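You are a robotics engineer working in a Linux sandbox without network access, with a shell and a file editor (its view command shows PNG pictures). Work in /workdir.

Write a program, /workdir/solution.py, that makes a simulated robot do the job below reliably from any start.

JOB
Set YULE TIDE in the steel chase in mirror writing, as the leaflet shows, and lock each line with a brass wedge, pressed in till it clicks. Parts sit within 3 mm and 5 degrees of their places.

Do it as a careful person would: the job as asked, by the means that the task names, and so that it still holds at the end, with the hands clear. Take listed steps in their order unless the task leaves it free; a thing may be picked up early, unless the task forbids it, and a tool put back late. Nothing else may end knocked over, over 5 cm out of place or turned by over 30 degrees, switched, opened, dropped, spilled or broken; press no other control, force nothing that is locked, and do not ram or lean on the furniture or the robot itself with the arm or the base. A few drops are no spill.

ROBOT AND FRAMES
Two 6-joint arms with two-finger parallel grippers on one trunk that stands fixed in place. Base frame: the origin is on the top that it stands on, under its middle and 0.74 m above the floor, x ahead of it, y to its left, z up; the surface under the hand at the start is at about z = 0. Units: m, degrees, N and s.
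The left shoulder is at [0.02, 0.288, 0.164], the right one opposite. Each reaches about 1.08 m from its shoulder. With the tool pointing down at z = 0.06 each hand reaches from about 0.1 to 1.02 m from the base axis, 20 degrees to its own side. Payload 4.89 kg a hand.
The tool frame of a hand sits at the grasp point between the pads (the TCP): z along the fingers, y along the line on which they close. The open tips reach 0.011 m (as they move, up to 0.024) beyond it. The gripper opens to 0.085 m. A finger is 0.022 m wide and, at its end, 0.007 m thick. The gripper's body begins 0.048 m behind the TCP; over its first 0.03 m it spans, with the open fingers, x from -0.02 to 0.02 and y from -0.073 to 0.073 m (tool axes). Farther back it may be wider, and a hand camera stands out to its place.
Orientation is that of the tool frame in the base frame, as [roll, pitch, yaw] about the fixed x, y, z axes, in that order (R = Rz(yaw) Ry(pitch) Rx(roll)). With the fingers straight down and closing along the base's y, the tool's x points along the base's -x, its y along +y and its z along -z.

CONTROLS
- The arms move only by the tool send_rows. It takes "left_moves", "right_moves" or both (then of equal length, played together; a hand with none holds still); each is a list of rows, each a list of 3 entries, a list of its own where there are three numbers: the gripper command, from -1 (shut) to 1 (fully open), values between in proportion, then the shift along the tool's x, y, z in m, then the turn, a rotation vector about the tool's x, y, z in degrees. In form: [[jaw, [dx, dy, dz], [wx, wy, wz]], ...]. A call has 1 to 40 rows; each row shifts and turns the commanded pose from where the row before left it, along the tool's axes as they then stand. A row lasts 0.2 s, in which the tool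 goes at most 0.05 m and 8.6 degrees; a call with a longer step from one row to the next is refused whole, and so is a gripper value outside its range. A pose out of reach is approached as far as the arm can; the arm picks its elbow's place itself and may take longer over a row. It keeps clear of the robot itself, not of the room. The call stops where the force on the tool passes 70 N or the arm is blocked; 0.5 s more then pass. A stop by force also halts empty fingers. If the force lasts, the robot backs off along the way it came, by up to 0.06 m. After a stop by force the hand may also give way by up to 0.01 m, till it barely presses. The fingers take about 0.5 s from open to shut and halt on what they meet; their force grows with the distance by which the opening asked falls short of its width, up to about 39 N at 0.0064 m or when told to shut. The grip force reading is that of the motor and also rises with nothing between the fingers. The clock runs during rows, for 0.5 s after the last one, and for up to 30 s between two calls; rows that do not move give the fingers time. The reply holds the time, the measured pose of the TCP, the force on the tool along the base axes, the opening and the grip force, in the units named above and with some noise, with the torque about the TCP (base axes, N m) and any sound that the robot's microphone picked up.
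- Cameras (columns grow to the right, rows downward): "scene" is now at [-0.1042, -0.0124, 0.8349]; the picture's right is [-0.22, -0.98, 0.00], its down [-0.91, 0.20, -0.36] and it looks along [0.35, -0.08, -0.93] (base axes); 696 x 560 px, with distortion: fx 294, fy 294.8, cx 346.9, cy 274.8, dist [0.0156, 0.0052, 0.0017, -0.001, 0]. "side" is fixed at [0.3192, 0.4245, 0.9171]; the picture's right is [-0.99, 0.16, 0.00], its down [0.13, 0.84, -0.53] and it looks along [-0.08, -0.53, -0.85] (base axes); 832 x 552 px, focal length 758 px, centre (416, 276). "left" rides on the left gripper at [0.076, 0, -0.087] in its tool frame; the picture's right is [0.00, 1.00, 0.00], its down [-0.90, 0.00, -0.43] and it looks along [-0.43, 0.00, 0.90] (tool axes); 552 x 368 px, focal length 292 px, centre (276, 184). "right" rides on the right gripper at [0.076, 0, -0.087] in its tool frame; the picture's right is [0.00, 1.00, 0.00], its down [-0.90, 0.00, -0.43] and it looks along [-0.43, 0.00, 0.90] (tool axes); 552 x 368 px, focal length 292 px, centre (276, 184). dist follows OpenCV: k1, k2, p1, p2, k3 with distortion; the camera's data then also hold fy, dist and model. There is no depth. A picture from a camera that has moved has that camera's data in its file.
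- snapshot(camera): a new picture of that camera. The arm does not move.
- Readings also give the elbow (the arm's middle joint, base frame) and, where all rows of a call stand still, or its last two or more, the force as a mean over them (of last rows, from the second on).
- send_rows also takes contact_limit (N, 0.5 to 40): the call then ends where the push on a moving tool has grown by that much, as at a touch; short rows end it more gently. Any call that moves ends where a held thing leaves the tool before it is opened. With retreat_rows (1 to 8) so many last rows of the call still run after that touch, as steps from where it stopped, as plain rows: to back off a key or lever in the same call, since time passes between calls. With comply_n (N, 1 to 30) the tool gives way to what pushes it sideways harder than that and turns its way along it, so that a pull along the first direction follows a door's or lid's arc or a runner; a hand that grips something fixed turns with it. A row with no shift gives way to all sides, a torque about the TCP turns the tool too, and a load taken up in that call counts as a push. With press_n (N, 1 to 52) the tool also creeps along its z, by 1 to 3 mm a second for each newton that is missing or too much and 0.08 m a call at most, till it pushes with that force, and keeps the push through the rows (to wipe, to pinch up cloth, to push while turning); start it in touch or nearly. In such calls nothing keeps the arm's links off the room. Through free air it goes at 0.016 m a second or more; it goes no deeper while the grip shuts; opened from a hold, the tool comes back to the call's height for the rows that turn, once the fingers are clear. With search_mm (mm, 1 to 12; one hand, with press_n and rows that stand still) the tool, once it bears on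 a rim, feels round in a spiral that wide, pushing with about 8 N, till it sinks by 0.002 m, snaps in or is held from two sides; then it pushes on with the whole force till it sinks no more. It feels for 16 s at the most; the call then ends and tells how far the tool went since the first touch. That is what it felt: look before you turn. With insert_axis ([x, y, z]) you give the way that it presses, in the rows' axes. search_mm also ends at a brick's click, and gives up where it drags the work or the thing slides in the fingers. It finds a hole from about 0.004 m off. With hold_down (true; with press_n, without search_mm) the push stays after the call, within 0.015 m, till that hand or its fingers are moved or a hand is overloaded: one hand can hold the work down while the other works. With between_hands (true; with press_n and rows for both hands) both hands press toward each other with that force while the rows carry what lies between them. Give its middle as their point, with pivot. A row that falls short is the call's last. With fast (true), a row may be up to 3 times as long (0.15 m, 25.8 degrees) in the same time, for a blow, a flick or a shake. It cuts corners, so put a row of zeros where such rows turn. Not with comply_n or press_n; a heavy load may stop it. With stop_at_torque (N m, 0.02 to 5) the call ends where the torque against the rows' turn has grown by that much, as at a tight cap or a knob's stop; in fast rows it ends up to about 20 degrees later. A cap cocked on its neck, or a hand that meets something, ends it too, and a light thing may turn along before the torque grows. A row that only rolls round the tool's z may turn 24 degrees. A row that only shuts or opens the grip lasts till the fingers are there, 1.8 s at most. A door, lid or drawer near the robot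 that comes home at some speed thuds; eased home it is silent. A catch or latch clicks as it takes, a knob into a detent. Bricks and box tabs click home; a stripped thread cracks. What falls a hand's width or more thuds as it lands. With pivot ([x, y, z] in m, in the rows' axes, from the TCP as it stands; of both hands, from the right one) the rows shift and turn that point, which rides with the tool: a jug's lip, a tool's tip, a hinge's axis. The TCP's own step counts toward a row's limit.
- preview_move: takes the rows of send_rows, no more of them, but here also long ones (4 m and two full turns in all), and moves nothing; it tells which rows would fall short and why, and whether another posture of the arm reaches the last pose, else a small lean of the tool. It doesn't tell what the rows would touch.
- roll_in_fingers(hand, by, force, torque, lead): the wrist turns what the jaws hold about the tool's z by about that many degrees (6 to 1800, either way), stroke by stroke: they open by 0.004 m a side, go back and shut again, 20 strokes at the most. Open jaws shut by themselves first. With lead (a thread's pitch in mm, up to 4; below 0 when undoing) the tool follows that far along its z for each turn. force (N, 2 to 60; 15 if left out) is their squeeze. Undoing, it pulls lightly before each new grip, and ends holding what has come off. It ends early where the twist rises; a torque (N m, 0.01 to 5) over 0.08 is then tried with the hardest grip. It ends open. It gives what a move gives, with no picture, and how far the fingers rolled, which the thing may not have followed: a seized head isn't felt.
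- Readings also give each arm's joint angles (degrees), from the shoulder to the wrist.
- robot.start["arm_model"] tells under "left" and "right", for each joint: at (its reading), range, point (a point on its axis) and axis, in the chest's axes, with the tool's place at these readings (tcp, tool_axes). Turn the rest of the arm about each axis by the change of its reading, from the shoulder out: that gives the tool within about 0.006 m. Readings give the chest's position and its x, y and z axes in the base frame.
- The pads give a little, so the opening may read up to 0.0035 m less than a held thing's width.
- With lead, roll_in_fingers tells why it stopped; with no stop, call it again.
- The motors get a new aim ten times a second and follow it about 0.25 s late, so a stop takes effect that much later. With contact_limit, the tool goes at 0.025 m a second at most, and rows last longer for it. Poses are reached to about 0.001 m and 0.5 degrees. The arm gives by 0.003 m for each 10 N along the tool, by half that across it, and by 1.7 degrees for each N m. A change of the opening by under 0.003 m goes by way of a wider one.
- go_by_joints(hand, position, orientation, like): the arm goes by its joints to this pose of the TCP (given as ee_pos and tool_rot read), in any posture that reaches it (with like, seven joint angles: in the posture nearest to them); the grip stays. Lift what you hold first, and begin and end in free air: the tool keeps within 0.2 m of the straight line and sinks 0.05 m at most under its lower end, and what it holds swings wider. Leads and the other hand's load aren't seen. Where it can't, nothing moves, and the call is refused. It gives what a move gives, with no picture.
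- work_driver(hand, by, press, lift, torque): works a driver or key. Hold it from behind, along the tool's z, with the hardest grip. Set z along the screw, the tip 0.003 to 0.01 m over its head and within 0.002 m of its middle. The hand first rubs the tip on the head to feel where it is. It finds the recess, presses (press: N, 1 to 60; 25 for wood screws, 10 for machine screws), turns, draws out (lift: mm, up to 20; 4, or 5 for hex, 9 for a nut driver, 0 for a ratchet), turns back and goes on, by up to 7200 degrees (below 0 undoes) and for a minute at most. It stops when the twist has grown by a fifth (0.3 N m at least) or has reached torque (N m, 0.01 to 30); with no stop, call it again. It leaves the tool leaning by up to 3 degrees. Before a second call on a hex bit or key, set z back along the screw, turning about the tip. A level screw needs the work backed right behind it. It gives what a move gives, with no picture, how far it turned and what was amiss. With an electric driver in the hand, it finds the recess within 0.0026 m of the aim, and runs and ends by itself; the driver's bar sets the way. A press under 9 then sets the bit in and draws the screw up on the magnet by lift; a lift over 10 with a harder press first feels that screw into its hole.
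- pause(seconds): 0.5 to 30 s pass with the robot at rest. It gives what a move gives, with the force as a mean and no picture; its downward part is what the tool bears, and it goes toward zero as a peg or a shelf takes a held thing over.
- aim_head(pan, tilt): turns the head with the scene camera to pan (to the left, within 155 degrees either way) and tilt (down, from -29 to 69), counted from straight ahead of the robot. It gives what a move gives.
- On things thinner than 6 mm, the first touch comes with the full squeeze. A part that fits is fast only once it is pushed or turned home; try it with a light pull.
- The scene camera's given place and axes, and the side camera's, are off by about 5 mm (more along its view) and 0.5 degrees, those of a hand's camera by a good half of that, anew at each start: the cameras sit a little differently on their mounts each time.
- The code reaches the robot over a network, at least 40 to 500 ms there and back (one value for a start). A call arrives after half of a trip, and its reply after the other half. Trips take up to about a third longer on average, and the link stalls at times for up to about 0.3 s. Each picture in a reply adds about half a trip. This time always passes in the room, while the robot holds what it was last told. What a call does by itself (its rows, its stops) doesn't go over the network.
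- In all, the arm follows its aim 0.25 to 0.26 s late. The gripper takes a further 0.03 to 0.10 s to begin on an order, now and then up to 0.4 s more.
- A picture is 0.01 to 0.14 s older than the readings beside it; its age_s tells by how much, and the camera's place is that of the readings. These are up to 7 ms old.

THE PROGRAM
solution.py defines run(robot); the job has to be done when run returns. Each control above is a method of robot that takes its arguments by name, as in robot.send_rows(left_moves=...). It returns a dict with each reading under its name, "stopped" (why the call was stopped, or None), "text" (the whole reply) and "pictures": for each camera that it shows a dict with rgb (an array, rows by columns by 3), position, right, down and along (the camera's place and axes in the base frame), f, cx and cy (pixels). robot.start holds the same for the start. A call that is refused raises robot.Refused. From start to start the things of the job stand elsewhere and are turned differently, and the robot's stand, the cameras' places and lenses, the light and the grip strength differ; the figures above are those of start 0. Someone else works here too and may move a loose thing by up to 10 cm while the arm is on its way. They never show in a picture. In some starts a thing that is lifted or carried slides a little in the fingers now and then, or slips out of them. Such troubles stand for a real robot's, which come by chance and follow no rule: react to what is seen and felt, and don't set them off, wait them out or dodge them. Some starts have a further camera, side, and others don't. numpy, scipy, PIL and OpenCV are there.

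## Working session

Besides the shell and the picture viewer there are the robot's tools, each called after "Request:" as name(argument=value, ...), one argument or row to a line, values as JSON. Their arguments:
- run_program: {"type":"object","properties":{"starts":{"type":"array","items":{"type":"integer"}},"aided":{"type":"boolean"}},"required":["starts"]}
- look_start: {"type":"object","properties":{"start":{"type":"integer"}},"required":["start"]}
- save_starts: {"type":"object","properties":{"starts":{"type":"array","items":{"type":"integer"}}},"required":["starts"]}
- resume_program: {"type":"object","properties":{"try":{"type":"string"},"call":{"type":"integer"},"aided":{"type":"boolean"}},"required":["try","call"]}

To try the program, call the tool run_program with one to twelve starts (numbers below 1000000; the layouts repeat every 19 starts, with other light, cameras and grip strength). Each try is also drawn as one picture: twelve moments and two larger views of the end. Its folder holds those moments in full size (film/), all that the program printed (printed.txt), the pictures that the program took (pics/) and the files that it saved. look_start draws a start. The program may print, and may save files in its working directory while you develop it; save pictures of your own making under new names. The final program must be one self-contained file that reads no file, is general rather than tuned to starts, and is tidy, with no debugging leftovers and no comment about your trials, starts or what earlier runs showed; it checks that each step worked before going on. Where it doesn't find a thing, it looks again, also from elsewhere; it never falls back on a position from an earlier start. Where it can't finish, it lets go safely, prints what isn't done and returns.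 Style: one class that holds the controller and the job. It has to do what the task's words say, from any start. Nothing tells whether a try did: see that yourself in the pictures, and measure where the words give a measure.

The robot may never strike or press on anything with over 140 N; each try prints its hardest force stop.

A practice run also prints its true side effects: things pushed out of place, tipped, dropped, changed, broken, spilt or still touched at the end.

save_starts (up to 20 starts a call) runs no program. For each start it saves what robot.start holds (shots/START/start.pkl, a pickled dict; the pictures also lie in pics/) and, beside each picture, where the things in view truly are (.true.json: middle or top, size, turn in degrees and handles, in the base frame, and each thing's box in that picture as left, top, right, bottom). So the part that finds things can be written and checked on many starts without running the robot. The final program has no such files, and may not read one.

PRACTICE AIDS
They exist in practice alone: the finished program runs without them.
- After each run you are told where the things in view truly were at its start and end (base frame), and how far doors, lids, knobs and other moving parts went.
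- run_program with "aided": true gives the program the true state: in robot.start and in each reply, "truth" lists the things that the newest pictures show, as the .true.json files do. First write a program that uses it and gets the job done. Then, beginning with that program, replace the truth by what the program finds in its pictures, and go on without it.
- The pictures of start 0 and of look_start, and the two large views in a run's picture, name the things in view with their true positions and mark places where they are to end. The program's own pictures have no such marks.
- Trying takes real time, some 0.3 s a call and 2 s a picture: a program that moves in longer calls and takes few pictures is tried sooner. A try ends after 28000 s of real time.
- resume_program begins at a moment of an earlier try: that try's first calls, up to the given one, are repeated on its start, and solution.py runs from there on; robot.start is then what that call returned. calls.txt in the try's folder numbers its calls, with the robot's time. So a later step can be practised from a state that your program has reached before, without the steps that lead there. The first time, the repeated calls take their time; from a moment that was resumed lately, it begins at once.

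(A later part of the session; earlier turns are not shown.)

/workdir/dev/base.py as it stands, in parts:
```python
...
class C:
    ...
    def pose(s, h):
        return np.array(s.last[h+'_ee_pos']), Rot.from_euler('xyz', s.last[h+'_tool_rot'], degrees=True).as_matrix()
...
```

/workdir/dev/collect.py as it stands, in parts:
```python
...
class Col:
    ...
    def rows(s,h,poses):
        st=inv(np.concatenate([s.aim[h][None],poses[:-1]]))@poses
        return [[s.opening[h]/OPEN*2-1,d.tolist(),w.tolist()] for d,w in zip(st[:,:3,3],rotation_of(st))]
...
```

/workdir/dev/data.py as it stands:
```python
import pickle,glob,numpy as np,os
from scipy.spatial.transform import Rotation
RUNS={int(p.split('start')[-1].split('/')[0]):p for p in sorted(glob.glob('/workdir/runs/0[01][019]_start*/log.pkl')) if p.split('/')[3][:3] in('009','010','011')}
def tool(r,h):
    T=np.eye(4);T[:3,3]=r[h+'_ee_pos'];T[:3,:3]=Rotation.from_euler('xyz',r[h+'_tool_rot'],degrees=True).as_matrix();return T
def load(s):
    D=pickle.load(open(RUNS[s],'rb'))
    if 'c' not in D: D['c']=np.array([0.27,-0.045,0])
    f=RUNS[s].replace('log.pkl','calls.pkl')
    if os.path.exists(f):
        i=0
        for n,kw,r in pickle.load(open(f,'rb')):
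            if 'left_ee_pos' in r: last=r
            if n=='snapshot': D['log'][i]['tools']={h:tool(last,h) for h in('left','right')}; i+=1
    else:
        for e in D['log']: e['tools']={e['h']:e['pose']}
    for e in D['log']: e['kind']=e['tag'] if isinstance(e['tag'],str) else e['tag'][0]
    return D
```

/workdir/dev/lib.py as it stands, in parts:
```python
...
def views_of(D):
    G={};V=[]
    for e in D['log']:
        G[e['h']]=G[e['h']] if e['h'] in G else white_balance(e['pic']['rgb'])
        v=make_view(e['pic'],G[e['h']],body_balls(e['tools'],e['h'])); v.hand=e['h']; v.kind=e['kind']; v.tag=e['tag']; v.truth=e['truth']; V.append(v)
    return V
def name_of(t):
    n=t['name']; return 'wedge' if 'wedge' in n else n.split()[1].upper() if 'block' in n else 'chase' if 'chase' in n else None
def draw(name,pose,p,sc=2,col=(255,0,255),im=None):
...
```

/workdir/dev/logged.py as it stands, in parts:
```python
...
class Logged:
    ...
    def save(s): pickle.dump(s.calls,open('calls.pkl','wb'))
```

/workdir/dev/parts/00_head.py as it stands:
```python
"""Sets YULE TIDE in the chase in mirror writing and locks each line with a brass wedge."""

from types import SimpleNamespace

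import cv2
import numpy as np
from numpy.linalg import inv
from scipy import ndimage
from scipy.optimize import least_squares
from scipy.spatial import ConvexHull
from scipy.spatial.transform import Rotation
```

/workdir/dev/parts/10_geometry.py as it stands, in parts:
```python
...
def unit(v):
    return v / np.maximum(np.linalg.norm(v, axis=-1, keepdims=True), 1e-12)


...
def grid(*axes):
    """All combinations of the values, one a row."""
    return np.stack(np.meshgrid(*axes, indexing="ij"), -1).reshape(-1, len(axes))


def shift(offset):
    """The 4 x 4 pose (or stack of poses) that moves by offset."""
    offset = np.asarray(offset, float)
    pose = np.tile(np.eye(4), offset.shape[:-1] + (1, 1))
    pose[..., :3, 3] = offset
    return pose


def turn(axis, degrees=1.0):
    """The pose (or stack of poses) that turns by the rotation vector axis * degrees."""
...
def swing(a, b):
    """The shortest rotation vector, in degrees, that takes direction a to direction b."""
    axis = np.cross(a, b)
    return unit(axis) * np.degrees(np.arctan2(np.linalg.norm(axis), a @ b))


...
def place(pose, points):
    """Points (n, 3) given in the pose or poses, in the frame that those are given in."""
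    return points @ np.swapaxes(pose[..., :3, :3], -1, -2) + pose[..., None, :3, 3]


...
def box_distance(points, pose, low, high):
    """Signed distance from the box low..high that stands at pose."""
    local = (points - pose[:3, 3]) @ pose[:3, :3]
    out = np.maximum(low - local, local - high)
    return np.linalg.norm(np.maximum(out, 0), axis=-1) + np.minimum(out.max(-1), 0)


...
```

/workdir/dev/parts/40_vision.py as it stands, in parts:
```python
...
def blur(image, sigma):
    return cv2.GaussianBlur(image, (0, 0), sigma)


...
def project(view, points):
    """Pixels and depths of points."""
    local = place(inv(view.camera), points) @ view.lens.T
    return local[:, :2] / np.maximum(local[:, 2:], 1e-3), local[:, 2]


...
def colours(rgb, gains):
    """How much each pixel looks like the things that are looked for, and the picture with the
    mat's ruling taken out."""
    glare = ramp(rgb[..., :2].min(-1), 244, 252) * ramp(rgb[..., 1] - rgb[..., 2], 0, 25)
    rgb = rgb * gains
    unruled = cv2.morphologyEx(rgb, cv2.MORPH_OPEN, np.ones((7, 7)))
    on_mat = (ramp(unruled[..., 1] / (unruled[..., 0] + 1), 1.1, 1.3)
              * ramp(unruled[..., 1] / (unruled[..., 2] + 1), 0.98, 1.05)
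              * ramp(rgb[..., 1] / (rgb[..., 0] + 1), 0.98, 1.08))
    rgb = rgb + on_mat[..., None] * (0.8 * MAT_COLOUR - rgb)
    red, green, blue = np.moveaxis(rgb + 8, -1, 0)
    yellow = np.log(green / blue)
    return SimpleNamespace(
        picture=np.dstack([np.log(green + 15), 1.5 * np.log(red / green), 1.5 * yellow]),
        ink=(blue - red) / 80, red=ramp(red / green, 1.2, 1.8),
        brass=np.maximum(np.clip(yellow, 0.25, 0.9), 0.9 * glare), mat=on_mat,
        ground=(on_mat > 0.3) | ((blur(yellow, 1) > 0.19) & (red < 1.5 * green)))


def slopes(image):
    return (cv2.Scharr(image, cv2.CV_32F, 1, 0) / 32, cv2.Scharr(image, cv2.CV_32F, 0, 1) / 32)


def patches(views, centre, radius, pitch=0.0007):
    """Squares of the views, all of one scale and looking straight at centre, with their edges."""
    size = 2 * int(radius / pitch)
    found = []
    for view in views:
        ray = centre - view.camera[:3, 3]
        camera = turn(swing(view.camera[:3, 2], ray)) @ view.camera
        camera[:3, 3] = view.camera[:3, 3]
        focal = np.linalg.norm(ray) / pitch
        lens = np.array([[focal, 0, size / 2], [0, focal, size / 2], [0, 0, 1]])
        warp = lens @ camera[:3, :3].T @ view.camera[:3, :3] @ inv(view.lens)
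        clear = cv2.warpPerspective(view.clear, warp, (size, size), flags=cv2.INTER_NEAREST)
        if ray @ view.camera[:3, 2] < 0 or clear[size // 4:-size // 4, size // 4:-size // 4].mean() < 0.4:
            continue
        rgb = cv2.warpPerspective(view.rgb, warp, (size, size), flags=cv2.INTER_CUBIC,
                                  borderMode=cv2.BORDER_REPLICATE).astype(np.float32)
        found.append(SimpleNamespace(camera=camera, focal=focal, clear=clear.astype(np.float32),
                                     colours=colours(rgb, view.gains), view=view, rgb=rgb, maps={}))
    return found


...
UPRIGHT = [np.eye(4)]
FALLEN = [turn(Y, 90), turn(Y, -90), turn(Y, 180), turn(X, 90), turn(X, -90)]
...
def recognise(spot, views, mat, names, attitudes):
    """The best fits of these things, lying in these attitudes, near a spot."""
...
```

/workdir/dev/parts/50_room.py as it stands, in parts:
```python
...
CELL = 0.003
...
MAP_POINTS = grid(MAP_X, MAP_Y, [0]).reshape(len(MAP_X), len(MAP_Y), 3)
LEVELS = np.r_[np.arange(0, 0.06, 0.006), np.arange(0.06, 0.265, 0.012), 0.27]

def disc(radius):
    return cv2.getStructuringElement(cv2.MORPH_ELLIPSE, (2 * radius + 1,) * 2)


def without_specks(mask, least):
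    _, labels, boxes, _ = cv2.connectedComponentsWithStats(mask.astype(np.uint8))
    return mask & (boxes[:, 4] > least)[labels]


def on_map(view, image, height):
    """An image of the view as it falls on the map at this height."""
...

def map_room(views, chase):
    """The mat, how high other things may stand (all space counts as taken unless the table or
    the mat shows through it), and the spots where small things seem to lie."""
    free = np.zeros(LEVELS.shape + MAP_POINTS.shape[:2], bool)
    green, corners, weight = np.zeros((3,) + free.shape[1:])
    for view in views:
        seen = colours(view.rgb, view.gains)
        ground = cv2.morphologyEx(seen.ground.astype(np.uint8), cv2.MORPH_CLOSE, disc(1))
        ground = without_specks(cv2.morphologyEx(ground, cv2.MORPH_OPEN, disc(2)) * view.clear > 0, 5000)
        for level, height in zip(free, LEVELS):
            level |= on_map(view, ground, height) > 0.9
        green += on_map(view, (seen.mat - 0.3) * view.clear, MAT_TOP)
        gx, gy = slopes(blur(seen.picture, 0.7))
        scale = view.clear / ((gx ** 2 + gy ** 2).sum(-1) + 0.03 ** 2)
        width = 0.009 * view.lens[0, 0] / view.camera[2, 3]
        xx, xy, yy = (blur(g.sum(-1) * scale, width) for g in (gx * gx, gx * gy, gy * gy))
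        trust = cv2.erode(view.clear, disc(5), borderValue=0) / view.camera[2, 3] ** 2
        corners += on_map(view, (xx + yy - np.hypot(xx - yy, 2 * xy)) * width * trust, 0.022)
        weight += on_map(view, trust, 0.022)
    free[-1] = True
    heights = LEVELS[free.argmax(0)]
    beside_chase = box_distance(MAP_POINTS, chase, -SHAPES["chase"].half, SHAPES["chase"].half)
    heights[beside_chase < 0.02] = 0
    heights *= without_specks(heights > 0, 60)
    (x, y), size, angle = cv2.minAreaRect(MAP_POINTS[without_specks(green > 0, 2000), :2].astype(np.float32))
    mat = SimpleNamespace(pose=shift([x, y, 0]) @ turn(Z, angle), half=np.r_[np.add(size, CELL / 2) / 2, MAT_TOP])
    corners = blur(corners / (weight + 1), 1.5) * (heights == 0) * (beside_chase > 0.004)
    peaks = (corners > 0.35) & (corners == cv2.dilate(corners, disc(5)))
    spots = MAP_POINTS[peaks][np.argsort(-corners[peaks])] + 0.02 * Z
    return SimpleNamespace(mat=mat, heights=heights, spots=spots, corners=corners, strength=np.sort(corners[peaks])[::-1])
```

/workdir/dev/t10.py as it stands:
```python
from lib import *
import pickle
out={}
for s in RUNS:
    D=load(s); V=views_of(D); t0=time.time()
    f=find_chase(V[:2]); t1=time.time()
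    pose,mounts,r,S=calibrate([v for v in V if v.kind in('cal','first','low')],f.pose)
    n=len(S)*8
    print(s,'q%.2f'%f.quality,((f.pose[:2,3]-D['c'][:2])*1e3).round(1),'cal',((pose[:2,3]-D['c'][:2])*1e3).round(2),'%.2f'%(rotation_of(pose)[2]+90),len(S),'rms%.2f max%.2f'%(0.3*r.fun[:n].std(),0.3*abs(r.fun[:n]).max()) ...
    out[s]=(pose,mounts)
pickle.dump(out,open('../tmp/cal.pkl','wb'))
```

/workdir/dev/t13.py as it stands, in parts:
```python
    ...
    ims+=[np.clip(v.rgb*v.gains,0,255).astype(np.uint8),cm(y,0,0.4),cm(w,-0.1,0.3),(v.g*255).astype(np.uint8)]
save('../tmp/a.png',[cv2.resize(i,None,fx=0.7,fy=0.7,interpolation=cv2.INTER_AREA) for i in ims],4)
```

View /workdir/tmp/a.png

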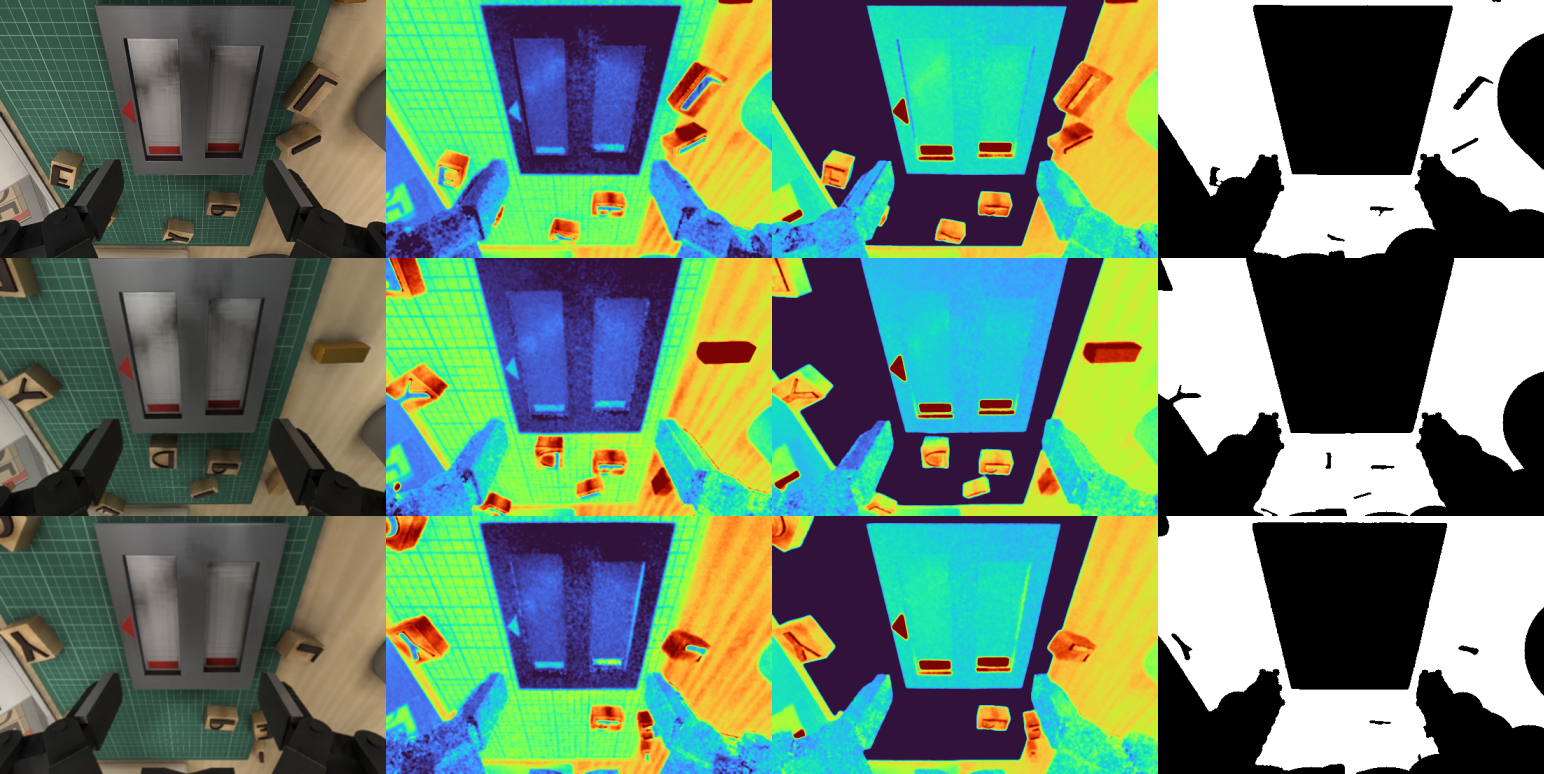

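```bash
cd /workdir/dev && python - <<'E'
s=open('parts/40_vision.py').read()
s=s.replace("(unruled[..., 0] + 1), 1.1, 1.3)","(unruled[..., 0] + 1), 1.06, 1.2)").replace("blur(yellow, 1) > 0.19","blur(yellow, 1) > 0.17")
open('parts/40_vision.py','w').write(s)
s=open('parts/50_room.py').read()
s=s.replace("LEVELS = np.r_[np.arange(0, 0.06, 0.006), np.arange(0.06, 0.265, 0.012), 0.27]","LEVELS = np.arange(0.045, 0.275, 0.015)")
s=s[:s.index('def map_room')]+'''def map_room(views, chase):
    """The mat, how high other things may stand (all space counts as taken unless the table or
    the mat shows through it), and how much each spot looks like a small thing with corners."""
    free = np.zeros(LEVELS.shape + MAP_POINTS.shape[:2], bool)
    bare, green, corners, weight = np.zeros((4,) + free.shape[1:])
    for view in views:
        seen, eye = colours(view.rgb, view.gains), view.camera[:3, 3]
        ground = cv2.morphologyEx(seen.ground.astype(np.uint8), cv2.MORPH_CLOSE, disc(1))
        ground = without_specks(cv2.morphologyEx(ground, cv2.MORPH_OPEN, disc(2)) * view.clear > 0, 5000)
        for level, height in zip(free, LEVELS):
            level |= on_map(view, ground, height) > 0.9
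        slant = np.linalg.norm(MAP_POINTS[..., :2] - eye[:2], axis=-1) / eye[2]
        bare += (on_map(view, ground, 0) > 0.9) & (slant < 0.7)
        green += on_map(view, (seen.mat - 0.3) * view.clear, MAT_TOP)
        near_ground = cv2.morphologyEx(ground.astype(np.uint8), cv2.MORPH_CLOSE, disc(9)) * view.clear
        gx, gy = slopes(blur(seen.picture, 0.7))
        scale = cv2.erode(near_ground, disc(2)) / ((gx ** 2 + gy ** 2).sum(-1) + 0.03 ** 2)
        width = 0.007 * view.lens[0, 0] / eye[2]
        xx, xy, yy = (blur(g.sum(-1) * scale, width) for g in (gx * gx, gx * gy, gy * gy))
        trust = cv2.erode(near_ground, disc(3), borderValue=0) / eye[2] ** 2
        corners += on_map(view, (xx + yy - np.hypot(xx - yy, 2 * xy)) * width * trust, 0.022) * (slant < 1)
        weight += on_map(view, trust, 0.022) * (slant < 1)
    free[-1] = True
    beside_chase = box_distance(MAP_POINTS, chase, -SHAPES["chase"].half, SHAPES["chase"].half)
    taken = without_specks((bare == 0) & (beside_chase > 0.015), 100)
    taken = cv2.morphologyEx(taken.astype(np.uint8), cv2.MORPH_CLOSE, np.ones((15, 15)))
    (x, y), size, angle = cv2.minAreaRect(MAP_POINTS[without_specks(green > 0, 2000), :2].astype(np.float32))
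    mat = SimpleNamespace(pose=shift([x, y, 0]) @ turn(Z, angle), half=np.r_[np.add(size, CELL) / 2, MAT_TOP])
    return SimpleNamespace(mat=mat, heights=taken * LEVELS[free.argmax(0)],
                           corners=corners / (weight + 2) * (1 - taken) * (beside_chase > 0.002))


def find_parts(views, room, log=None):
    """Fits of all the blocks and wedges that show in the views."""
    corners, parts = room.corners.copy(), []
    for _ in range(45):
        smooth = blur(corners, 3.5)
        if smooth.max() < 0.6:
            break
        spot = MAP_POINTS[np.unravel_index(smooth.argmax(), smooth.shape)] + 0.02 * Z
        names = [*LETTERS, WEDGE]
        fits = recognise(spot, views, room.mat, names, UPRIGHT)
        if fits[0].quality < 0.7 or fits[0].name == WEDGE:
            fits += recognise(spot, views, room.mat, [WEDGE, "I", "L", "E", "U", "D"], FALLEN[:2])
        fits.sort(key=lambda fit: -fit.merit)
        fit = fits[0]
        log.append((spot, smooth.max(), fits))
        corners[np.linalg.norm(MAP_POINTS[..., :2] - spot[:2], axis=-1) < 0.015] = 0
        if fit.quality > 0.45:
            half = SHAPES[fit.name].half
            corners[box_distance(MAP_POINTS + fit.pose[2, 3] * Z, fit.pose, -half, half) < 0.012] = 0
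            parts.append(fit)
    return parts
'''
open('parts/50_room.py','w').write(s)
E
cat > t15.py <<'E'
from lib import *
import pickle
CAL=pickle.load(open('../tmp/cal.pkl','rb'))
def tilt(p): return np.degrees(np.arccos(np.clip(p[2,2],-1,1)))
for s in map(int,sys.argv[1:]):
    D=load(s); V=[v for v in views_of(D) if v.kind!='close']; t0=time.time()
    for v in V: v.camera=v.camera@CAL[s][1][v.hand]
    R=map_room(V,CAL[s][0]); log=[]; parts=find_parts(V,R,log)
    pickle.dump((R,parts,log),open(f'../tmp/room{s}.pkl','wb'))
    T=[t for t in D['things'] if name_of(t) not in(None,'chase')]; P=np.array([t['centre'] for t in T]); hit=set()
    print('==',s,'%.0f s'%(time.time()-t0),len(log),((R.mat.pose[:2,3]-D['c'][:2]-[0.045,0])*1e3).round(1),R.mat.half)
    for spot,st,fits in log:
        f=fits[0]; d=np.linalg.norm(P-f.pose[:3,3],axis=1); i=d.argmin(); t=T[i]
        alt=next((g for g in fits if g.name!=f.name),f)
        dy=(np.degrees(np.arctan2(f.pose[1,0],f.pose[0,0]))-t['yaw']+180)%360-180
        if f.name in('I',WEDGE): dy=(dy+90)%180-90
        if d[i]<0.015: hit.add(i)
        good=d[i]<0.003 and f.name==name_of(t) and abs(tilt(f.pose)-t['tilt'])<5 and (abs(dy)<3 or t['tilt']>5)
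        if not good or f.quality<0.65 or alt.merit>0.85*f.merit:
            if d[i]<0.015: print(' ','ok ' if good else 'BAD',name_of(t),t['tilt'],'->',f.name,'%.0f d%.1f dy%.1f st%.1f q%.2f m%.0f alt %s %.0f'%(tilt(f.pose),d[i]*1e3,dy,st,f.quality,f.merit*1e3,alt.name,alt.merit*1e3))
            elif f.quality>0.4: print('  false',f.name,f.pose[:3,3].round(3),'st%.1f q%.2f m%.0f'%(st,f.quality,f.merit*1e3))
    for i,t in enumerate(T):
        if i not in hit: print('  MISSED',name_of(t),t['tilt'],t['centre'])
E
(OMP_NUM_THREADS=1 python t15.py 4 7 18 > ../tmp/o1.txt 2>&1 & OMP_NUM_THREADS=1 python t15.py 5 16 9 > ../tmp/o2.txt 2>&1; wait); cat ../tmp/o1.txt ../tmp/o2.txt
```

```text
== 4 23 s 22 [-1.  -0.5] [0.294  0.1485 0.009 ]
  ok  E 0 -> E 0 d0.7 dy-0.4 st2.7 q0.83 m596 alt F 524
  BAD wedge 90 -> wedge 19 d1.2 dy0.6 st1.5 q0.61 m284 alt I 153
  false I [ 0.103 -0.148  0.013] st0.7 q0.48 m144
  false E [ 0.258 -0.629  0.015] st0.7 q0.45 m43
  BAD D 19 -> F 26 d13.9 dy-179.1 st0.7 q0.38 m139 alt E 126
  false L [ 0.261 -0.296  0.022] st0.6 q0.40 m146
  false U [ 0.426 -0.638  0.016] st0.6 q0.47 m82
  false E [ 0.275 -0.639  0.013] st0.6 q0.50 m84
== 7 29 s 24 [ 1.  -0.5] [0.294  0.1485 0.009 ]
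  ok  L 17 -> L 16 d1.2 dy0.7 st2.4 q0.69 m483 alt I 427
  ok  E 0 -> E 4 d2.4 dy2.4 st2.2 q0.82 m427 alt F 403
  ok  U 0 -> U 0 d0.9 dy0.2 st2.0 q0.65 m453 alt L 292
  ok  F 0 -> F 0 d0.5 dy0.2 st2.0 q0.62 m358 alt E 331
  ok  wedge 0 -> wedge 0 d1.2 dy0.5 st1.3 q0.61 m293 alt I 198
  false I [ 0.206 -0.016  0.013] st1.0 q0.50 m167
  false I [ 0.524 -0.268  0.006] st1.0 q0.40 m109
  false D [ 0.356 -0.629  0.014] st0.7 q0.42 m39
  false I [ 0.238 -0.278  0.005] st0.6 q0.40 m148
  false E [ 0.373 -0.64   0.013] st0.6 q0.45 m68
  false E [ 0.527 -0.643  0.015] st0.6 q0.69 m97
== 18 31 s 24 [-0.   0.5] [0.294  0.1485 0.009 ]
  BAD P 0 -> F 3 d1.1 dy0.1 st2.5 q0.75 m549 alt D 546
  ok  D 0 -> D 0 d1.2 dy-0.3 st2.4 q0.63 m531 alt U 390
  ok  E 0 -> E 0 d0.6 dy-0.0 st2.4 q0.84 m663 alt F 586
  BAD L 90 -> E 89 d3.5 dy87.1 st1.5 q0.53 m235 alt U 187
  false I [ 0.444 -0.397  0.005] st1.0 q0.41 m142
  BAD wedge 0 -> wedge 10 d1.5 dy0.8 st0.9 q0.62 m217 alt I 133
  false I [0.444 0.213 0.007] st0.9 q0.42 m110
  false U [ 0.316 -0.741  0.015] st0.8 q0.75 m108
  false E [ 0.477 -0.742  0.012] st0.8 q0.79 m115
  BAD wedge 0 -> wedge 17 d4.4 dy-4.9 st0.8 q0.58 m234 alt L 168
  false I [ 0.156 -0.369  0.005] st0.7 q0.46 m134
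  false T [ 0.56  -0.741  0.025] st0.7 q0.41 m58
  false I [ 0.434 -0.397  0.006] st0.6 q0.44 m163
== 5 30 s 25 [ 1. -1.] [0.2955 0.1485 0.009 ]
  BAD T 0 -> Y 6 d6.4 dy-176.4 st2.7 q0.59 m344 alt L 340
  ok  E 0 -> E 0 d0.8 dy0.3 st2.6 q0.77 m508 alt F 482
  BAD Y 0 -> U 148 d7.6 dy-88.8 st2.6 q0.40 m109 alt P 88
  ok  F 0 -> F 0 d1.1 dy-0.1 st2.1 q0.68 m516 alt L 455
  BAD I 0 -> I 118 d4.1 dy0.2 st1.8 q0.61 m345 alt L 286
  BAD L 90 -> E 93 d3.5 dy-72.5 st1.5 q0.71 m414 alt U 382
  ok  wedge 0 -> wedge 2 d2.4 dy-0.8 st1.3 q0.53 m213 alt I 118
  false I [ 0.525 -0.219  0.005] st1.0 q0.43 m132
  false T [ 0.373 -0.592  0.011] st0.9 q0.58 m111
  false E [ 0.527 -0.592  0.015] st0.8 q0.75 m108
  false I [ 0.238 -0.229  0.009] st0.8 q0.42 m157
  false T [ 0.612 -0.598  0.02 ] st0.7 q0.47 m76
  false L [ 0.369 -0.25  -0.002] st0.7 q0.48 m197
== 16 37 s 29 [-0.  1.] [0.2955 0.1485 0.009 ]
  ok  T 0 -> T 0 d1.2 dy-0.4 st2.8 q0.81 m415 alt L 396
  ok  E 0 -> E 0 d1.1 dy-0.3 st2.3 q0.78 m705 alt F 618
  BAD U 0 -> L 19 d2.7 dy-1.1 st2.2 q0.59 m377 alt U 350
  ok  I 0 -> I 0 d1.0 dy0.9 st1.9 q0.51 m249 alt wedge 173
  false L [ 0.304 -0.631  0.013] st0.8 q0.48 m49
  false E [ 0.474 -0.641  0.014] st0.7 q0.71 m99
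  false I [0.153 0.059 0.013] st0.7 q0.42 m111
  false D [ 0.554 -0.639  0.026] st0.7 q0.52 m55
  false I [ 0.432 -0.301  0.012] st0.6 q0.41 m106
  false E [ 0.332 -0.629  0.016] st0.6 q0.41 m37
== 9 41 s 30 [-0.  0.] [0.2955 0.1485 0.009 ]
  BAD L 16 -> L 16 d3.9 dy0.5 st2.8 q0.65 m399 alt E 241
  BAD T 0 -> T 0 d1.2 dy-180.0 st2.6 q0.62 m418 alt Y 289
  BAD wedge 24 -> wedge 23 d3.5 dy2.0 st2.1 q0.64 m288 alt I 186
  ok  wedge 90 -> wedge 85 d1.5 dy22.7 st1.8 q0.56 m267 alt L 116
  ok  I 0 -> I 0 d0.5 dy0.2 st1.7 q0.54 m254 alt L 149
  false I [ 0.473 -0.319  0.004] st1.1 q0.44 m142
  false U [ 0.149 -0.058  0.015] st0.8 q0.40 m119
  false L [ 0.473 -0.69   0.011] st0.8 q0.60 m108
  false T [ 0.31  -0.684  0.014] st0.8 q0.42 m57
  false T [ 0.321 -0.69   0.013] st0.8 q0.59 m113
```

```bash
cd /workdir/dev && python - <<'E'
s=open('parts/40_vision.py').read()
s=s[:s.index('def patches')]+'''def patches(views, centre, radius, pitch=0.0007, most=None):
    """Squares of the nearest views, all of one scale and looking straight at centre."""
    size, found = 2 * int(radius / pitch), []
    for view in sorted(views, key=lambda view: np.linalg.norm(view.camera[:3, 3] - centre)):
        ray = centre - view.camera[:3, 3]
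        camera = turn(swing(view.camera[:3, 2], ray)) @ view.camera
        camera[:3, 3] = view.camera[:3, 3]
        focal = np.linalg.norm(ray) / pitch
        lens = np.array([[focal, 0, size / 2], [0, focal, size / 2], [0, 0, 1]])
        warp = lens @ camera[:3, :3].T @ view.camera[:3, :3] @ inv(view.lens)
        clear = cv2.warpPerspective(view.clear, warp, (size, size), flags=cv2.INTER_NEAREST)
        middle = clear[size // 4:-size // 4, size // 4:-size // 4]
        if ray @ view.camera[:3, 2] > 0 and middle.mean() > 0.4:
            rgb = cv2.warpPerspective(view.rgb, warp, (size, size), flags=cv2.INTER_CUBIC,
                                      borderMode=cv2.BORDER_REPLICATE)
            found.append(SimpleNamespace(camera=camera, focal=focal, pitch=pitch, view=view, maps={}, rgb=rgb,
                                         clear=clear.astype(np.float32), colours=colours(rgb, view.gains)))
    return found[:most]


def edge_maps(patch, colour, spread=0):
    """Per pixel: the way across any edge (its angle doubled), and the way in which the colour
    grows; both are about 1 long on a clear edge."""
    if (colour, spread) not in patch.maps:
        gx, gy = slopes(blur(patch.colours.picture, 0.8))
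        energy = (gx ** 2 + gy ** 2).sum(-1)
        scale = np.sqrt(energy * (2 * blur(energy, 3) + 0.012 ** 2)) + 0.004 ** 2
        cx, cy = slopes(blur(getattr(patch.colours, colour), 0.8))
        norm = np.sqrt(2 * blur(cx ** 2 + cy ** 2, 3) + 0.04 ** 2)
        maps = np.dstack([(gx ** 2 - gy ** 2).sum(-1) / scale, 2 * (gx * gy).sum(-1) / scale,
                          cx / norm, cy / norm]).astype(np.float32) * patch.clear[..., None]
        patch.maps[colour, spread] = blur(maps, spread) if spread else maps
    return patch.maps[colour, spread]


def outlines(name, poses, patch):
    """The edge samples that the patch would show of the thing at each pose: whose they are,
    their pixels and normals there, what counts as evidence, and how they move with the pose."""
    shape = SHAPES[name]
    points, stretches, lefts, rights, weights = np.split(shape.edges, 5, axis=1)
    local = (inv(patch.camera) @ poses).astype(np.float32)
    eye = inv(local)[:, None, :3, 3]
    left, right = (1.0 * (dot(eye - points, faces) > 0) for faces in (lefts, rights))
    plain = np.where(left == right, left * weights[:, 1], weights[:, 0])
    signed = (left - right) * weights[:, 2] * ((eye[..., 2] > 0) | (shape.colour != "ink"))
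    owner, sample = np.nonzero(plain + np.abs(signed))
    plain, signed = plain[owner, sample], signed[owner, sample]
    arms, along = (local[owner, :3, :3] @ np.stack([points, stretches], -1)[sample]).transpose(2, 0, 1)
    spots = arms + local[owner, :3, 3]
    rays = spots[:, :2] / spots[:, 2:]
    dx, dy = (along[:, :2] - rays * along[:, 2:]).T
    length = np.hypot(dx, dy) + 1e-9
    nx, ny = dy / length, -dx / length
    pixels = (rays * patch.focal + len(patch.clear) / 2).astype(np.float32)
    normals = np.column_stack([nx, ny])
    pull = np.column_stack([normals, -dot(normals, rays)]) * patch.focal / spots[:, 2:]
    worth = plain + np.abs(signed)
    signs = np.column_stack([plain * (nx * nx - ny * ny), plain * 2 * nx * ny, signed * nx, signed * ny])
    return SimpleNamespace(
        owner=owner, pixels=pixels, normals=normals, signs=(signs / worth[:, None]).astype(np.float32),
        length=length * worth * cv2.remap(patch.clear, pixels[None], None, cv2.INTER_NEAREST)[0],
        pull=pull @ patch.camera[:3, :3].T, arms=arms @ patch.camera[:3, :3].T)


def response(edges, maps, offsets):
    """How well the maps bear out each edge sample, at each of these offsets in pixels."""
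    pixels = (edges.pixels[:, None] + offsets).astype(np.float32)
    return (cv2.remap(maps, pixels, None, cv2.INTER_LINEAR) @ edges.signs[..., None])[..., 0]


def scan(name, poses, shifts, seen, most):
    """The likeliest of these poses, each moved by the best of the shifts."""
    merits = np.zeros((len(poses), len(shifts)))
    for patch in seen:
        edges = outlines(name, poses, patch)
        offsets = shifts @ patch.camera[:3, :2] / patch.pitch
        found = response(edges, edge_maps(patch, SHAPES[name].colour, 2.5), offsets)
        merits += ((edges.owner == np.arange(len(poses))[:, None]) * edges.length) @ (found - 0.06)
    best = np.argsort(-merits.max(1))[:most]
    return shift(shifts[merits.argmax(1)[best]]) @ poses[best], merits.max(1)[best]


def nudge(poses, steps):
    """The poses shifted and turned (m, degrees) about their own origins."""
    moved = turn(steps[..., 3:]) @ poses
    moved[..., :3, 3] = poses[..., :3, 3] + steps[..., :3]
    return moved


def refine(name, starts, seen, doubt, windows=(4, 3, 3, 2, 2, 1.5, 1.5)):
    """Draws the thing's edges onto those in the patches, from each start; gives the best fit.
    doubt tells how far it may shift and turn: six widths, or six such steps as rows."""
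    freedom = np.diag(doubt) if np.ndim(doubt) == 1 else doubt
    moves, poses = np.zeros((len(starts), 6)), starts
    for window in windows:
        reach = np.linspace(-2, 2, 2 * int(1.5 * window) + 3) * window
        stiffness, force = np.tile(np.eye(6), (len(starts), 1, 1)), -moves
        found, shown = np.zeros((2, len(starts)))
        for patch in seen:
            edges = outlines(name, poses, patch)
            strength = response(edges, edge_maps(patch, SHAPES[name].colour),
                                reach[:, None] * edges.normals[:, None])
            peaks = np.maximum(strength, 0) ** 3 * np.exp(-0.5 * (reach / window) ** 2)
            miss = peaks @ reach / (peaks.sum(1) + 1e-6)
            levers = np.hstack([edges.pull, np.radians(np.cross(edges.arms, edges.pull))]) @ freedom.T
            owned = (edges.owner == np.arange(len(starts))[:, None]) * edges.length
            weighted = (owned * np.sqrt(peaks.max(1)) / (0.002 * window ** 2))[:, None] * levers.T
            stiffness, force = stiffness + weighted @ levers, force + weighted @ miss
            found, shown = found + owned @ strength[:, len(reach) // 2], shown + owned.sum(1)
        moves = moves + np.linalg.solve(stiffness, force[..., None])[..., 0]
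        poses = nudge(starts, moves @ freedom)
    best = np.argmax(found - 0.3 * shown)
    return SimpleNamespace(name=name, pose=poses[best], merit=found[best] - 0.3 * shown[best],
                           quality=found[best] / (shown[best] + 0.03), shown=shown[best])


def ground_point(view, pixels, height):
    """Where the rays through pixels pass this height."""
    rays = np.column_stack([pixels, np.ones(len(pixels))]) @ inv(view.lens).T @ view.camera[:3, :3].T
    return view.camera[:3, 3] + rays * (height - view.camera[2, 3]) / rays[:, 2:]


def square(reach, step):
    """Level shifts up to reach either way."""
    steps = np.arange(-round(reach / step), round(reach / step) + 1) * step
    return grid(steps, steps, [0])


def find_chase(views):
    """Tries each small red mark as the chase's triangle."""
    fits = []
    for view in views:
        red = colours(view.rgb, view.gains).red * view.clear > 0.5
        _, _, boxes, middles = cv2.connectedComponentsWithStats(red.astype(np.uint8))
        for mark in ground_point(view, middles[(boxes[:, 4] > 25) & (boxes[:, 4] < 600)], CHASE_TOP):
            seen = patches([view], mark, 0.18, 0.0015)
            poses = shift(mark * [1, 1, 0]) @ turn(Z, np.arange(0, 360, 4)) @ shift(-0.062 * Y)
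            starts = scan("chase", poses, square(0.003, 0.003), seen, 2)[0]
            fits.append(refine("chase", starts, seen, (0.005, 0.005, 0, 0, 0, 3)))
    return max((fit for fit in fits if fit.quality > 0.65), key=lambda fit: fit.merit, default=None)


def calibrate(views, chase):
    """The chase's pose and each camera's true place on its mount, from views of the chase."""
    corners = grid([-0.07, 0.07], [-0.06, 0.06], [CHASE_TOP])
    sightings = []
    for view in views:
        seen = patches([view], chase[:3, 3], 0.13, 0.0009)
        fit = refine("chase", chase[None], seen, (0.005,) * 3 + (0.5,) * 3, (6, 5, 4, 3, 2, 2, 1.5, 1.5, 1.5))
        if fit.quality > 0.7 and fit.shown > 0.9:
            sightings.append((view, project(view, place(fit.pose, corners))[0], fit))

    def unpack(x):
        mounts = {hand: shift(y[:3] / 1000) @ turn(y[3:]) for hand, y in zip(SIDE, x[3:].reshape(2, 6))}
        return chase @ shift([x[0] / 1000, x[1] / 1000, 0]) @ turn(Z, x[2]), mounts

    def errors(x):
        pose, mounts = unpack(x)
        misses = [project(SimpleNamespace(camera=view.camera @ mounts[view.hand], lens=view.lens),
                          place(pose, corners))[0] - pixels for view, pixels, _ in sightings]
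        return np.r_[np.ravel(misses) / 0.3, x[3:] / np.tile([3, 3, 3, 0.3, 0.3, 0.3], 2)]

    r = least_squares(errors, np.zeros(15), loss="soft_l1")
    return unpack(r.x) + (r, sightings)


LYING_FLAT = (0.004, 0.004, 0, 0, 0, 8)
LYING_ANYHOW = (0.004, 0.004, 0.003, 8, 8, 8)
UPRIGHT = [np.eye(4)]
FALLEN = [turn(Y, 90), turn(Y, -90), turn(Y, 180), turn(X, 90), turn(X, -90)]


def depth_below(name, pose):
    """How far the thing reaches below its middle."""
    return np.abs(pose[..., 2, :3]) @ SHAPES[name].half


def recognise(spot, seen, mat, names, attitudes):
    """Fits of these things, lying in these attitudes, near a spot: flat on the mat or the table,
    or askew across the mat's edge."""
    edge, *beside = box_distance(spot + 1e-4 * np.array([0 * X, X, Y]), mat.pose, -mat.half - Z, mat.half + Z)
    askew = turn(unit(np.cross(Z, [*(beside - edge), 0])), 20)
    rests = [(np.eye(4), MAT_TOP, LYING_FLAT, edge < 0.012), (np.eye(4), 0, LYING_FLAT, edge > -0.003),
             (askew, 0.007, LYING_ANYHOW, -0.012 < edge < 0.03)]
    trials = []
    for name, attitude, (slope, level, doubt, possible) in product(names, attitudes, rests):
        if possible:
            middle = shift([*spot[:2], level + depth_below(name, attitude)])
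            poses = middle @ slope @ turn(Z, np.arange(0, 360, 12)) @ attitude
            starts, merits = scan(name, poses, square(0.012, 0.003), seen[:3], 4)
            trials.append((merits[0], name, starts, doubt))
    trials.sort(key=lambda trial: -trial[0])
    fits = [refine(name, starts, seen, doubt) for _, name, starts, doubt in trials[:8]]
    for fit, (_, _, _, doubt) in zip(fits, trials):
        fit.merit *= 1 if doubt is LYING_FLAT else 0.9
    return fits
'''
open('parts/40_vision.py','w').write(s)
s=open('parts/00_head.py').read()
s=s.replace("from types import","from itertools import product\nfrom types import"); open('parts/00_head.py','w').write(s)
s=open('parts/50_room.py').read()
s=s.replace("        names = [*LETTERS, WEDGE]\n","        names, seen = [*LETTERS, WEDGE], patches(views, spot, 0.055, most=4)\n").replace("recognise(spot, views,","recognise(spot, seen,")
s=s.replace("if fits[0].quality < 0.7 or fits[0].name == WEDGE:","fit = max(fits, key=lambda fit: fit.merit)\n        if fit.quality < 0.7 or fit.name == WEDGE:")
s=s.replace("corners=corners / (weight + 2) * (1 - taken) * (beside_chase > 0.002))","corners=corners / (weight + 2) * (1 - taken) * (beside_chase > 0.002)\n                           * (box_distance(MAP_POINTS, mat.pose, -mat.half, mat.half) < 0.22))")
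s=s.replace("smooth.max() < 0.6","smooth.max() < 0.7")
open('parts/50_room.py','w').write(s)
E
OMP_NUM_THREADS=1 python t10.py | cut -c1-150 | head -8; (OMP_NUM_THREADS=1 python t15.py 4 7 18 > ../tmp/o1.txt 2>&1 & OMP_NUM_THREADS=1 python t15.py 5 16 9 > ../tmp/o2.txt 2>&1; wait); cat ../tmp/o1.txt ../tmp/o2.txt
```

```text
0 q1.01 [-1.1  1.9] cal [-0.26  1.23] -0.05 10 rms0.66 max1.91 [-2.6 -0.6 -0.4 -0.3  0.2  0.2  1.7 -0.9 -5.7 -0.3 -0.2 -0.5] q0.98 1.2 1.2
1 q1.01 [-2.2  2.6] cal [0.77 0.1 ] 0.07 10 rms0.70 max2.01 [-2.3 -2.   4.2 -0.7 -0.1  0.   1.   1.3 -4.7 -0.2 -0.6  0.2] q0.97 0.9 1.2
2 q1.03 [4.  0.2] cal [-0.2   0.63] -0.09 10 rms0.58 max1.55 [ 0.3 -1.  -4.   0.3  0.1  0.1  0.8 -2.  -8.   0.1 -0.1  0.1] q0.99 0.8 1.0
3 q1.07 [-0.2 -4. ] cal [-0.54 -0.96] -0.03 10 rms0.80 max2.04 [ 0.4 -1.5 -1.4 -0.2  0.4  0.  -4.2 -1.5 -2.  -0.  -0.   0.1] q0.97 0.8 1.0
4 q1.04 [-1.6 -3.4] cal [-0.54 -0.45] -0.07 10 rms0.64 max1.55 [-0.2  0.  -2.8 -0.2 -0.2 -0.1  2.5 -0.5 -3.7 -0.4 -0.1  0.1] q0.97 0.9 1.0
5 q0.97 [ 3.2 -1.4] cal [ 0.57 -0.95] -0.08 10 rms0.73 max1.94 [-0.9 -2.3  4.3 -0.   0.1  0.   1.2  0.2  2.1  0.1 -0.1 -0.1] q0.98 1.0 1.1
6 q1.04 [0.4 1.6] cal [ 0.81 -0.61] 0.03 9 rms0.61 max1.74 [-1.4 -1.8 -0.4 -0.3 -0.1 -0.  -1.6  0.5 -1.4 -0.1 -0.2 -0. ] q0.96 0.7 1.1
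7 q1.05 [-1.9 -3.5] cal [0.28 0.35] -0.15 10 rms0.70 max2.50 [ 0.5  2.1 -0.  -0.1  0.4  0.1 -2.4  0.   3.1  0.  -0.1  0.1] q0.97 0.7 1.3
Traceback (most recent call last):
  File "/workdir/dev/t15.py", line 8, in <module>
    R=map_room(V,CAL[s][0]); log=[]; parts=find_parts(V,R,log)
                                           ~~~~~~~~~~^^^^^^^^^
  File "/workdir/dev/parts/50_room.py", line 71, in find_parts
    fits = recognise(spot, seen, room.mat, names, UPRIGHT)
  File "/workdir/dev/parts/40_vision.py", line 262, in recognise
    starts, merits = scan(name, poses, square(0.012, 0.003), seen[:3], 4)
                     ~~~~^^^^^^^^^^^^^^^^^^^^^^^^^^^^^^^^^^^^^^^^^^^^^^^^
  File "/workdir/dev/parts/40_vision.py", line 149, in scan
    found = response(edges, edge_maps(patch, SHAPES[name].colour, 2.5), offsets)
                            ~~~~~~~~~^^^^^^^^^^^^^^^^^^^^^^^^^^^^^^^^^
  File "/workdir/dev/parts/40_vision.py", line 100, in edge_maps
    cx, cy = slopes(blur(getattr(patch.colours, colour), 0.8))
             ~~~~~~^^^^^^^^^^^^^^^^^^^^^^^^^^^^^^^^^^^^^^^^^^^
  File "/workdir/dev/parts/40_vision.py", line 70, in slopes
    return (cv2.Scharr(image, cv2.CV_32F, 1, 0) / 32, cv2.Scharr(image, cv2.CV_32F, 0, 1) / 32)
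            ~~~~~~~~~~^^^^^^^^^^^^^^^^^^^^^^^^^
cv2.error: OpenCV(4.12.0) /io/opencv/modules/imgproc/src/filter.simd.hpp:3096: error: (-213:The function/feature is not implemented) Unsupported combination of buffer format (=6), and destination format (=5) in function 'getLinearColumnFilter'

Traceback (most recent call last):
  File "/workdir/dev/t15.py", line 8, in <module>
    R=map_room(V,CAL[s][0]); log=[]; parts=find_parts(V,R,log)
                                           ~~~~~~~~~~^^^^^^^^^
  File "/workdir/dev/parts/50_room.py", line 71, in find_parts
    fits = recognise(spot, seen, room.mat, names, UPRIGHT)
  File "/workdir/dev/parts/40_vision.py", line 262, in recognise
    starts, merits = scan(name, poses, square(0.012, 0.003), seen[:3], 4)
                     ~~~~^^^^^^^^^^^^^^^^^^^^^^^^^^^^^^^^^^^^^^^^^^^^^^^^
  File "/workdir/dev/parts/40_vision.py", line 149, in scan
    found = response(edges, edge_maps(patch, SHAPES[name].colour, 2.5), offsets)
                            ~~~~~~~~~^^^^^^^^^^^^^^^^^^^^^^^^^^^^^^^^^
  File "/workdir/dev/parts/40_vision.py", line 100, in edge_maps
    cx, cy = slopes(blur(getattr(patch.colours, colour), 0.8))
             ~~~~~~^^^^^^^^^^^^^^^^^^^^^^^^^^^^^^^^^^^^^^^^^^^
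  File "/workdir/dev/parts/40_vision.py", line 70, in slopes
    return (cv2.Scharr(image, cv2.CV_32F, 1, 0) / 32, cv2.Scharr(image, cv2.CV_32F, 0, 1) / 32)
            ~~~~~~~~~~^^^^^^^^^^^^^^^^^^^^^^^^^
cv2.error: OpenCV(4.12.0) /io/opencv/modules/imgproc/src/filter.simd.hpp:3096: error: (-213:The function/feature is not implemented) Unsupported combination of buffer format (=6), and destination format (=5) in function 'getLinearColumnFilter'
```

```bash
cd /workdir/dev && sed -i 's/    return (cv2.Scharr(image, cv2.CV_32F, 1, 0) \/ 32, cv2.Scharr(image, cv2.CV_32F, 0, 1) \/ 32)/    return cv2.Scharr(image, -1, 1, 0) \/ 32, cv2.Scharr(image, -1, 0, 1) \/ 32/' parts/40_vision.py;  (OMP_NUM_THREADS=1 python t15.py 4 7 18 > ../tmp/o1.txt 2>&1 & OMP_NUM_THREADS=1 python t15.py 5 16 9 > ../tmp/o2.txt 2>&1; wait); cat ../tmp/o1.txt ../tmp/o2.txt
```

```text
== 4 52 s 16 [ 0.5 -0.5] [0.15  0.297 0.009]
  ok  E 0 -> E 0 d0.5 dy-0.3 st2.6 q0.79 m518 alt F 442
  ok  wedge 90 -> wedge 90 d1.6 dy0.8 st1.5 q0.54 m207 alt I 162
== 7 58 s 19 [ 1.  -0.5] [0.294  0.1485 0.009 ]
  BAD L 17 -> I 19 d4.4 dy-0.6 st2.4 q0.66 m318 alt L 284
  ok  E 0 -> E 0 d1.7 dy-0.3 st2.2 q0.78 m350 alt L 325
  ok  U 0 -> U 0 d0.9 dy-0.2 st2.0 q0.64 m392 alt L 233
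  ok  F 0 -> F 0 d0.6 dy-0.1 st2.0 q0.59 m289 alt L 238
  ok  wedge 0 -> wedge 0 d1.0 dy0.3 st1.5 q0.57 m199 alt I 44
  ok  wedge 0 -> wedge 0 d1.1 dy-0.4 st1.2 q0.52 m190 alt I 69
== 18 50 s 20 [-0.   0.5] [0.294  0.1485 0.009 ]
  BAD wedge 0 -> wedge 0 d8.1 dy0.3 st2.4 q0.42 m100 alt I 91
  ok  D 0 -> D 0 d1.1 dy-1.8 st2.4 q0.64 m462 alt U 307
  ok  wedge 0 -> wedge 0 d1.5 dy-0.2 st1.6 q0.57 m219 alt I 124
  ok  I 0 -> I 0 d0.9 dy0.2 st1.3 q0.62 m319 alt wedge 252
  ok  wedge 0 -> wedge 0 d0.7 dy1.5 st0.9 q0.53 m150 alt I 12
  BAD wedge 0 -> I 90 d14.5 dy-1.0 st0.8 q0.35 m48 alt wedge -6
  false I [ 0.156 -0.369  0.004] st0.7 q0.45 m93
== 5 81 s 22 [ 2.5 -1. ] [0.2955 0.15   0.009 ]
  ok  E 0 -> E 0 d1.0 dy0.4 st2.6 q0.65 m425 alt F 363
  BAD wedge 0 -> I 84 d14.9 dy60.1 st2.2 q0.41 m74 alt E 57
  ok  F 0 -> F 0 d1.5 dy-0.0 st2.1 q0.65 m425 alt L 391
  ok  I 0 -> I 0 d1.6 dy0.3 st1.8 q0.54 m250 alt L 189
  ok  wedge 0 -> wedge 0 d1.5 dy0.2 st1.5 q0.55 m178 alt I 141
  ok  wedge 0 -> wedge 5 d1.2 dy0.1 st1.3 q0.49 m139 alt L 22
== 16 53 s 21 [-0.  1.] [0.2955 0.1485 0.009 ]
  ok  T 0 -> T 0 d1.9 dy-0.1 st2.8 q0.79 m369 alt L 328
  ok  E 0 -> E 0 d1.1 dy-0.2 st2.3 q0.77 m632 alt F 540
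  BAD wedge 0 -> I 52 d4.3 dy6.6 st2.0 q0.84 m225 alt L 175
  ok  I 0 -> I 0 d0.9 dy0.4 st1.9 q0.57 m270 alt wedge 150
  BAD wedge 90 -> L 90 d4.7 dy-179.0 st1.7 q0.43 m111 alt wedge 105
  BAD wedge 90 -> I 90 d2.3 dy0.7 st0.9 q0.66 m287 alt wedge 150
== 9 52 s 21 [-0.  -1.5] [0.297  0.1485 0.009 ]
  ok  L 16 -> L 16 d2.9 dy0.1 st2.8 q0.62 m295 alt T 169
  ok  wedge 24 -> wedge 22 d0.8 dy1.2 st2.1 q0.62 m218 alt I 79
  BAD wedge 90 -> wedge 89 d3.4 dy-70.6 st1.8 q0.55 m198 alt I -4
  BAD I 0 -> I 0 d3.3 dy1.8 st1.7 q0.41 m104 alt L 44
  ok  I 0 -> I 0 d0.5 dy1.8 st1.5 q0.47 m144 alt L 96
```

```bash
cd /workdir/dev && cat > t16.py <<'E'
from lib import *
import pickle
CAL=pickle.load(open('../tmp/cal.pkl','rb'))
ims=[]
for arg in sys.argv[1:]:
    s,want=arg.split(':'); s=int(s)
    D=load(s); V=[v for v in views_of(D) if v.kind!='close']
    for v in V: v.camera=v.camera@CAL[s][1][v.hand]
    R,parts,log=pickle.load(open(f'../tmp/room{s}.pkl','rb'))
    for t in D['things']:
        if name_of(t)!=want: continue
        spot,st,fits=min(log,key=lambda l:np.linalg.norm(l[0][:2]-t['centre'][:2]))
        P=patches(V,spot,0.055,most=4); f=fits[0]; g=next((g for g in fits if g.name==want),f)
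        print(s,want,t['tilt'],((spot-t['centre'])*1e3).round(),[(x.name,round(x.merit*1e3),round(float(x.quality),2)) for x in fits[:4]],[p.view.kind for p in P])
        row=[draw(f.name,f.pose,p,1.4) for p in P]; row+=[row[0]*0]*(4-len(row))
        row2=[draw(g.name,g.pose,p,1.4,(0,255,255),np.dstack([cv2.resize(np.clip(np.hypot(*edge_maps(p,SHAPES[want].colour)[...,2:].T).T*200,0,255).astype(np.uint8),None,fx=1.4,fy=1.4)]*3)) for p in P]; row2+=[row[0]*0]*(4-len(row2))
        ims+=row+row2
save('../tmp/a.png',ims,8)
E
OMP_NUM_THREADS=1 python t16.py 16:wedge 18:wedge 7:L 9:I; OMP_NUM_THREADS=1 python -m cProfile -s tottime t15.py 4 | head -24 | cut -c1-130
```

```text
16 wedge 0 [ 2. 16. 10.] [('I', 225, 0.84), ('L', 175, 0.72), ('wedge', 135, 0.59), ('T', 82, 0.44)] ['cal', 'cal', 'cal', 'cal']
16 wedge 90 [-2. 10. 12.] [('I', 287, 0.66), ('I', 287, 0.66), ('I', 279, 0.71), ('I', 279, 0.71)] ['low', 'low', 'low', 'first']
18 wedge 0 [  6. -13.   1.] [('wedge', 150, 0.53), ('I', 12, 0.3), ('wedge', 2, 0.29), ('wedge', 2, 0.29)] ['low', 'low', 'first', 'high']
18 wedge 0 [-11.  -3.  10.] [('wedge', 219, 0.57), ('I', 124, 0.43), ('I', 124, 0.43), ('I', 96, 0.39)] ['cal', 'cal', 'cal', 'low']
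7 L 17 [ -8. -14.   2.] [('I', 318, 0.66), ('L', 284, 0.59), ('U', 222, 0.48), ('F', 197, 0.49)] ['cal', 'cal', 'cal', 'cal']
9 I 0 [  2. -21.   8.] [('I', 144, 0.47), ('L', 96, 0.39), ('I', 79, 0.4), ('L', 37, 0.33)] ['low', 'low', 'cal', 'cal']
== 4 29 s 16 [ 0.5 -0.5] [0.15  0.297 0.009]
  ok  E 0 -> E 0 d0.5 dy-0.3 st2.6 q0.79 m518 alt F 442
  ok  wedge 90 -> wedge 90 d1.6 dy0.8 st1.5 q0.54 m207 alt I 162
         2695100 function calls (2677291 primitive calls) in 30.296 seconds

   Ordered by: internal time

   ncalls  tottime  percall  cumtime  percall filename:lineno(function)
     6343    6.545    0.001   10.003    0.002 40_vision.py:137(response)
     6343    3.827    0.001    7.596    0.001 40_vision.py:108(outlines)
    12686    3.230    0.000    3.230    0.000 {remap}
    44042    2.702    0.000    2.702    0.000 {method 'reduce' of 'numpy.ufunc' objects}
      509    1.798    0.004   15.331    0.030 40_vision.py:143(scan)
      176    1.492    0.008    8.134    0.046 40_vision.py:162(refine)
      908    0.982    0.001    0.982    0.001 {warpPerspective}
     1133    0.694    0.001    0.694    0.001 {GaussianBlur}
    19029    0.585    0.000    1.398    0.000 40_vision.py:115(<genexpr>)
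    53533    0.567    0.000    0.567    0.000 {method 'astype' of 'numpy.ndarray' objects}
      138    0.557    0.004    1.136    0.008 40_vision.py:50(colours)
    13523    0.412    0.000    0.726    0.000 _linalg.py:557(inv)
        1    0.285    0.285    3.254    3.254 50_room.py:29(map_room)
    19597    0.276    0.000    0.348    0.000 _shape_base_impl.py:628(column_stack)
    19254    0.273    0.000    1.025    0.000 10_geometry.py:11(dot)
     5352    0.225    0.000    0.702    0.000 numeric.py:1556(cross)
```

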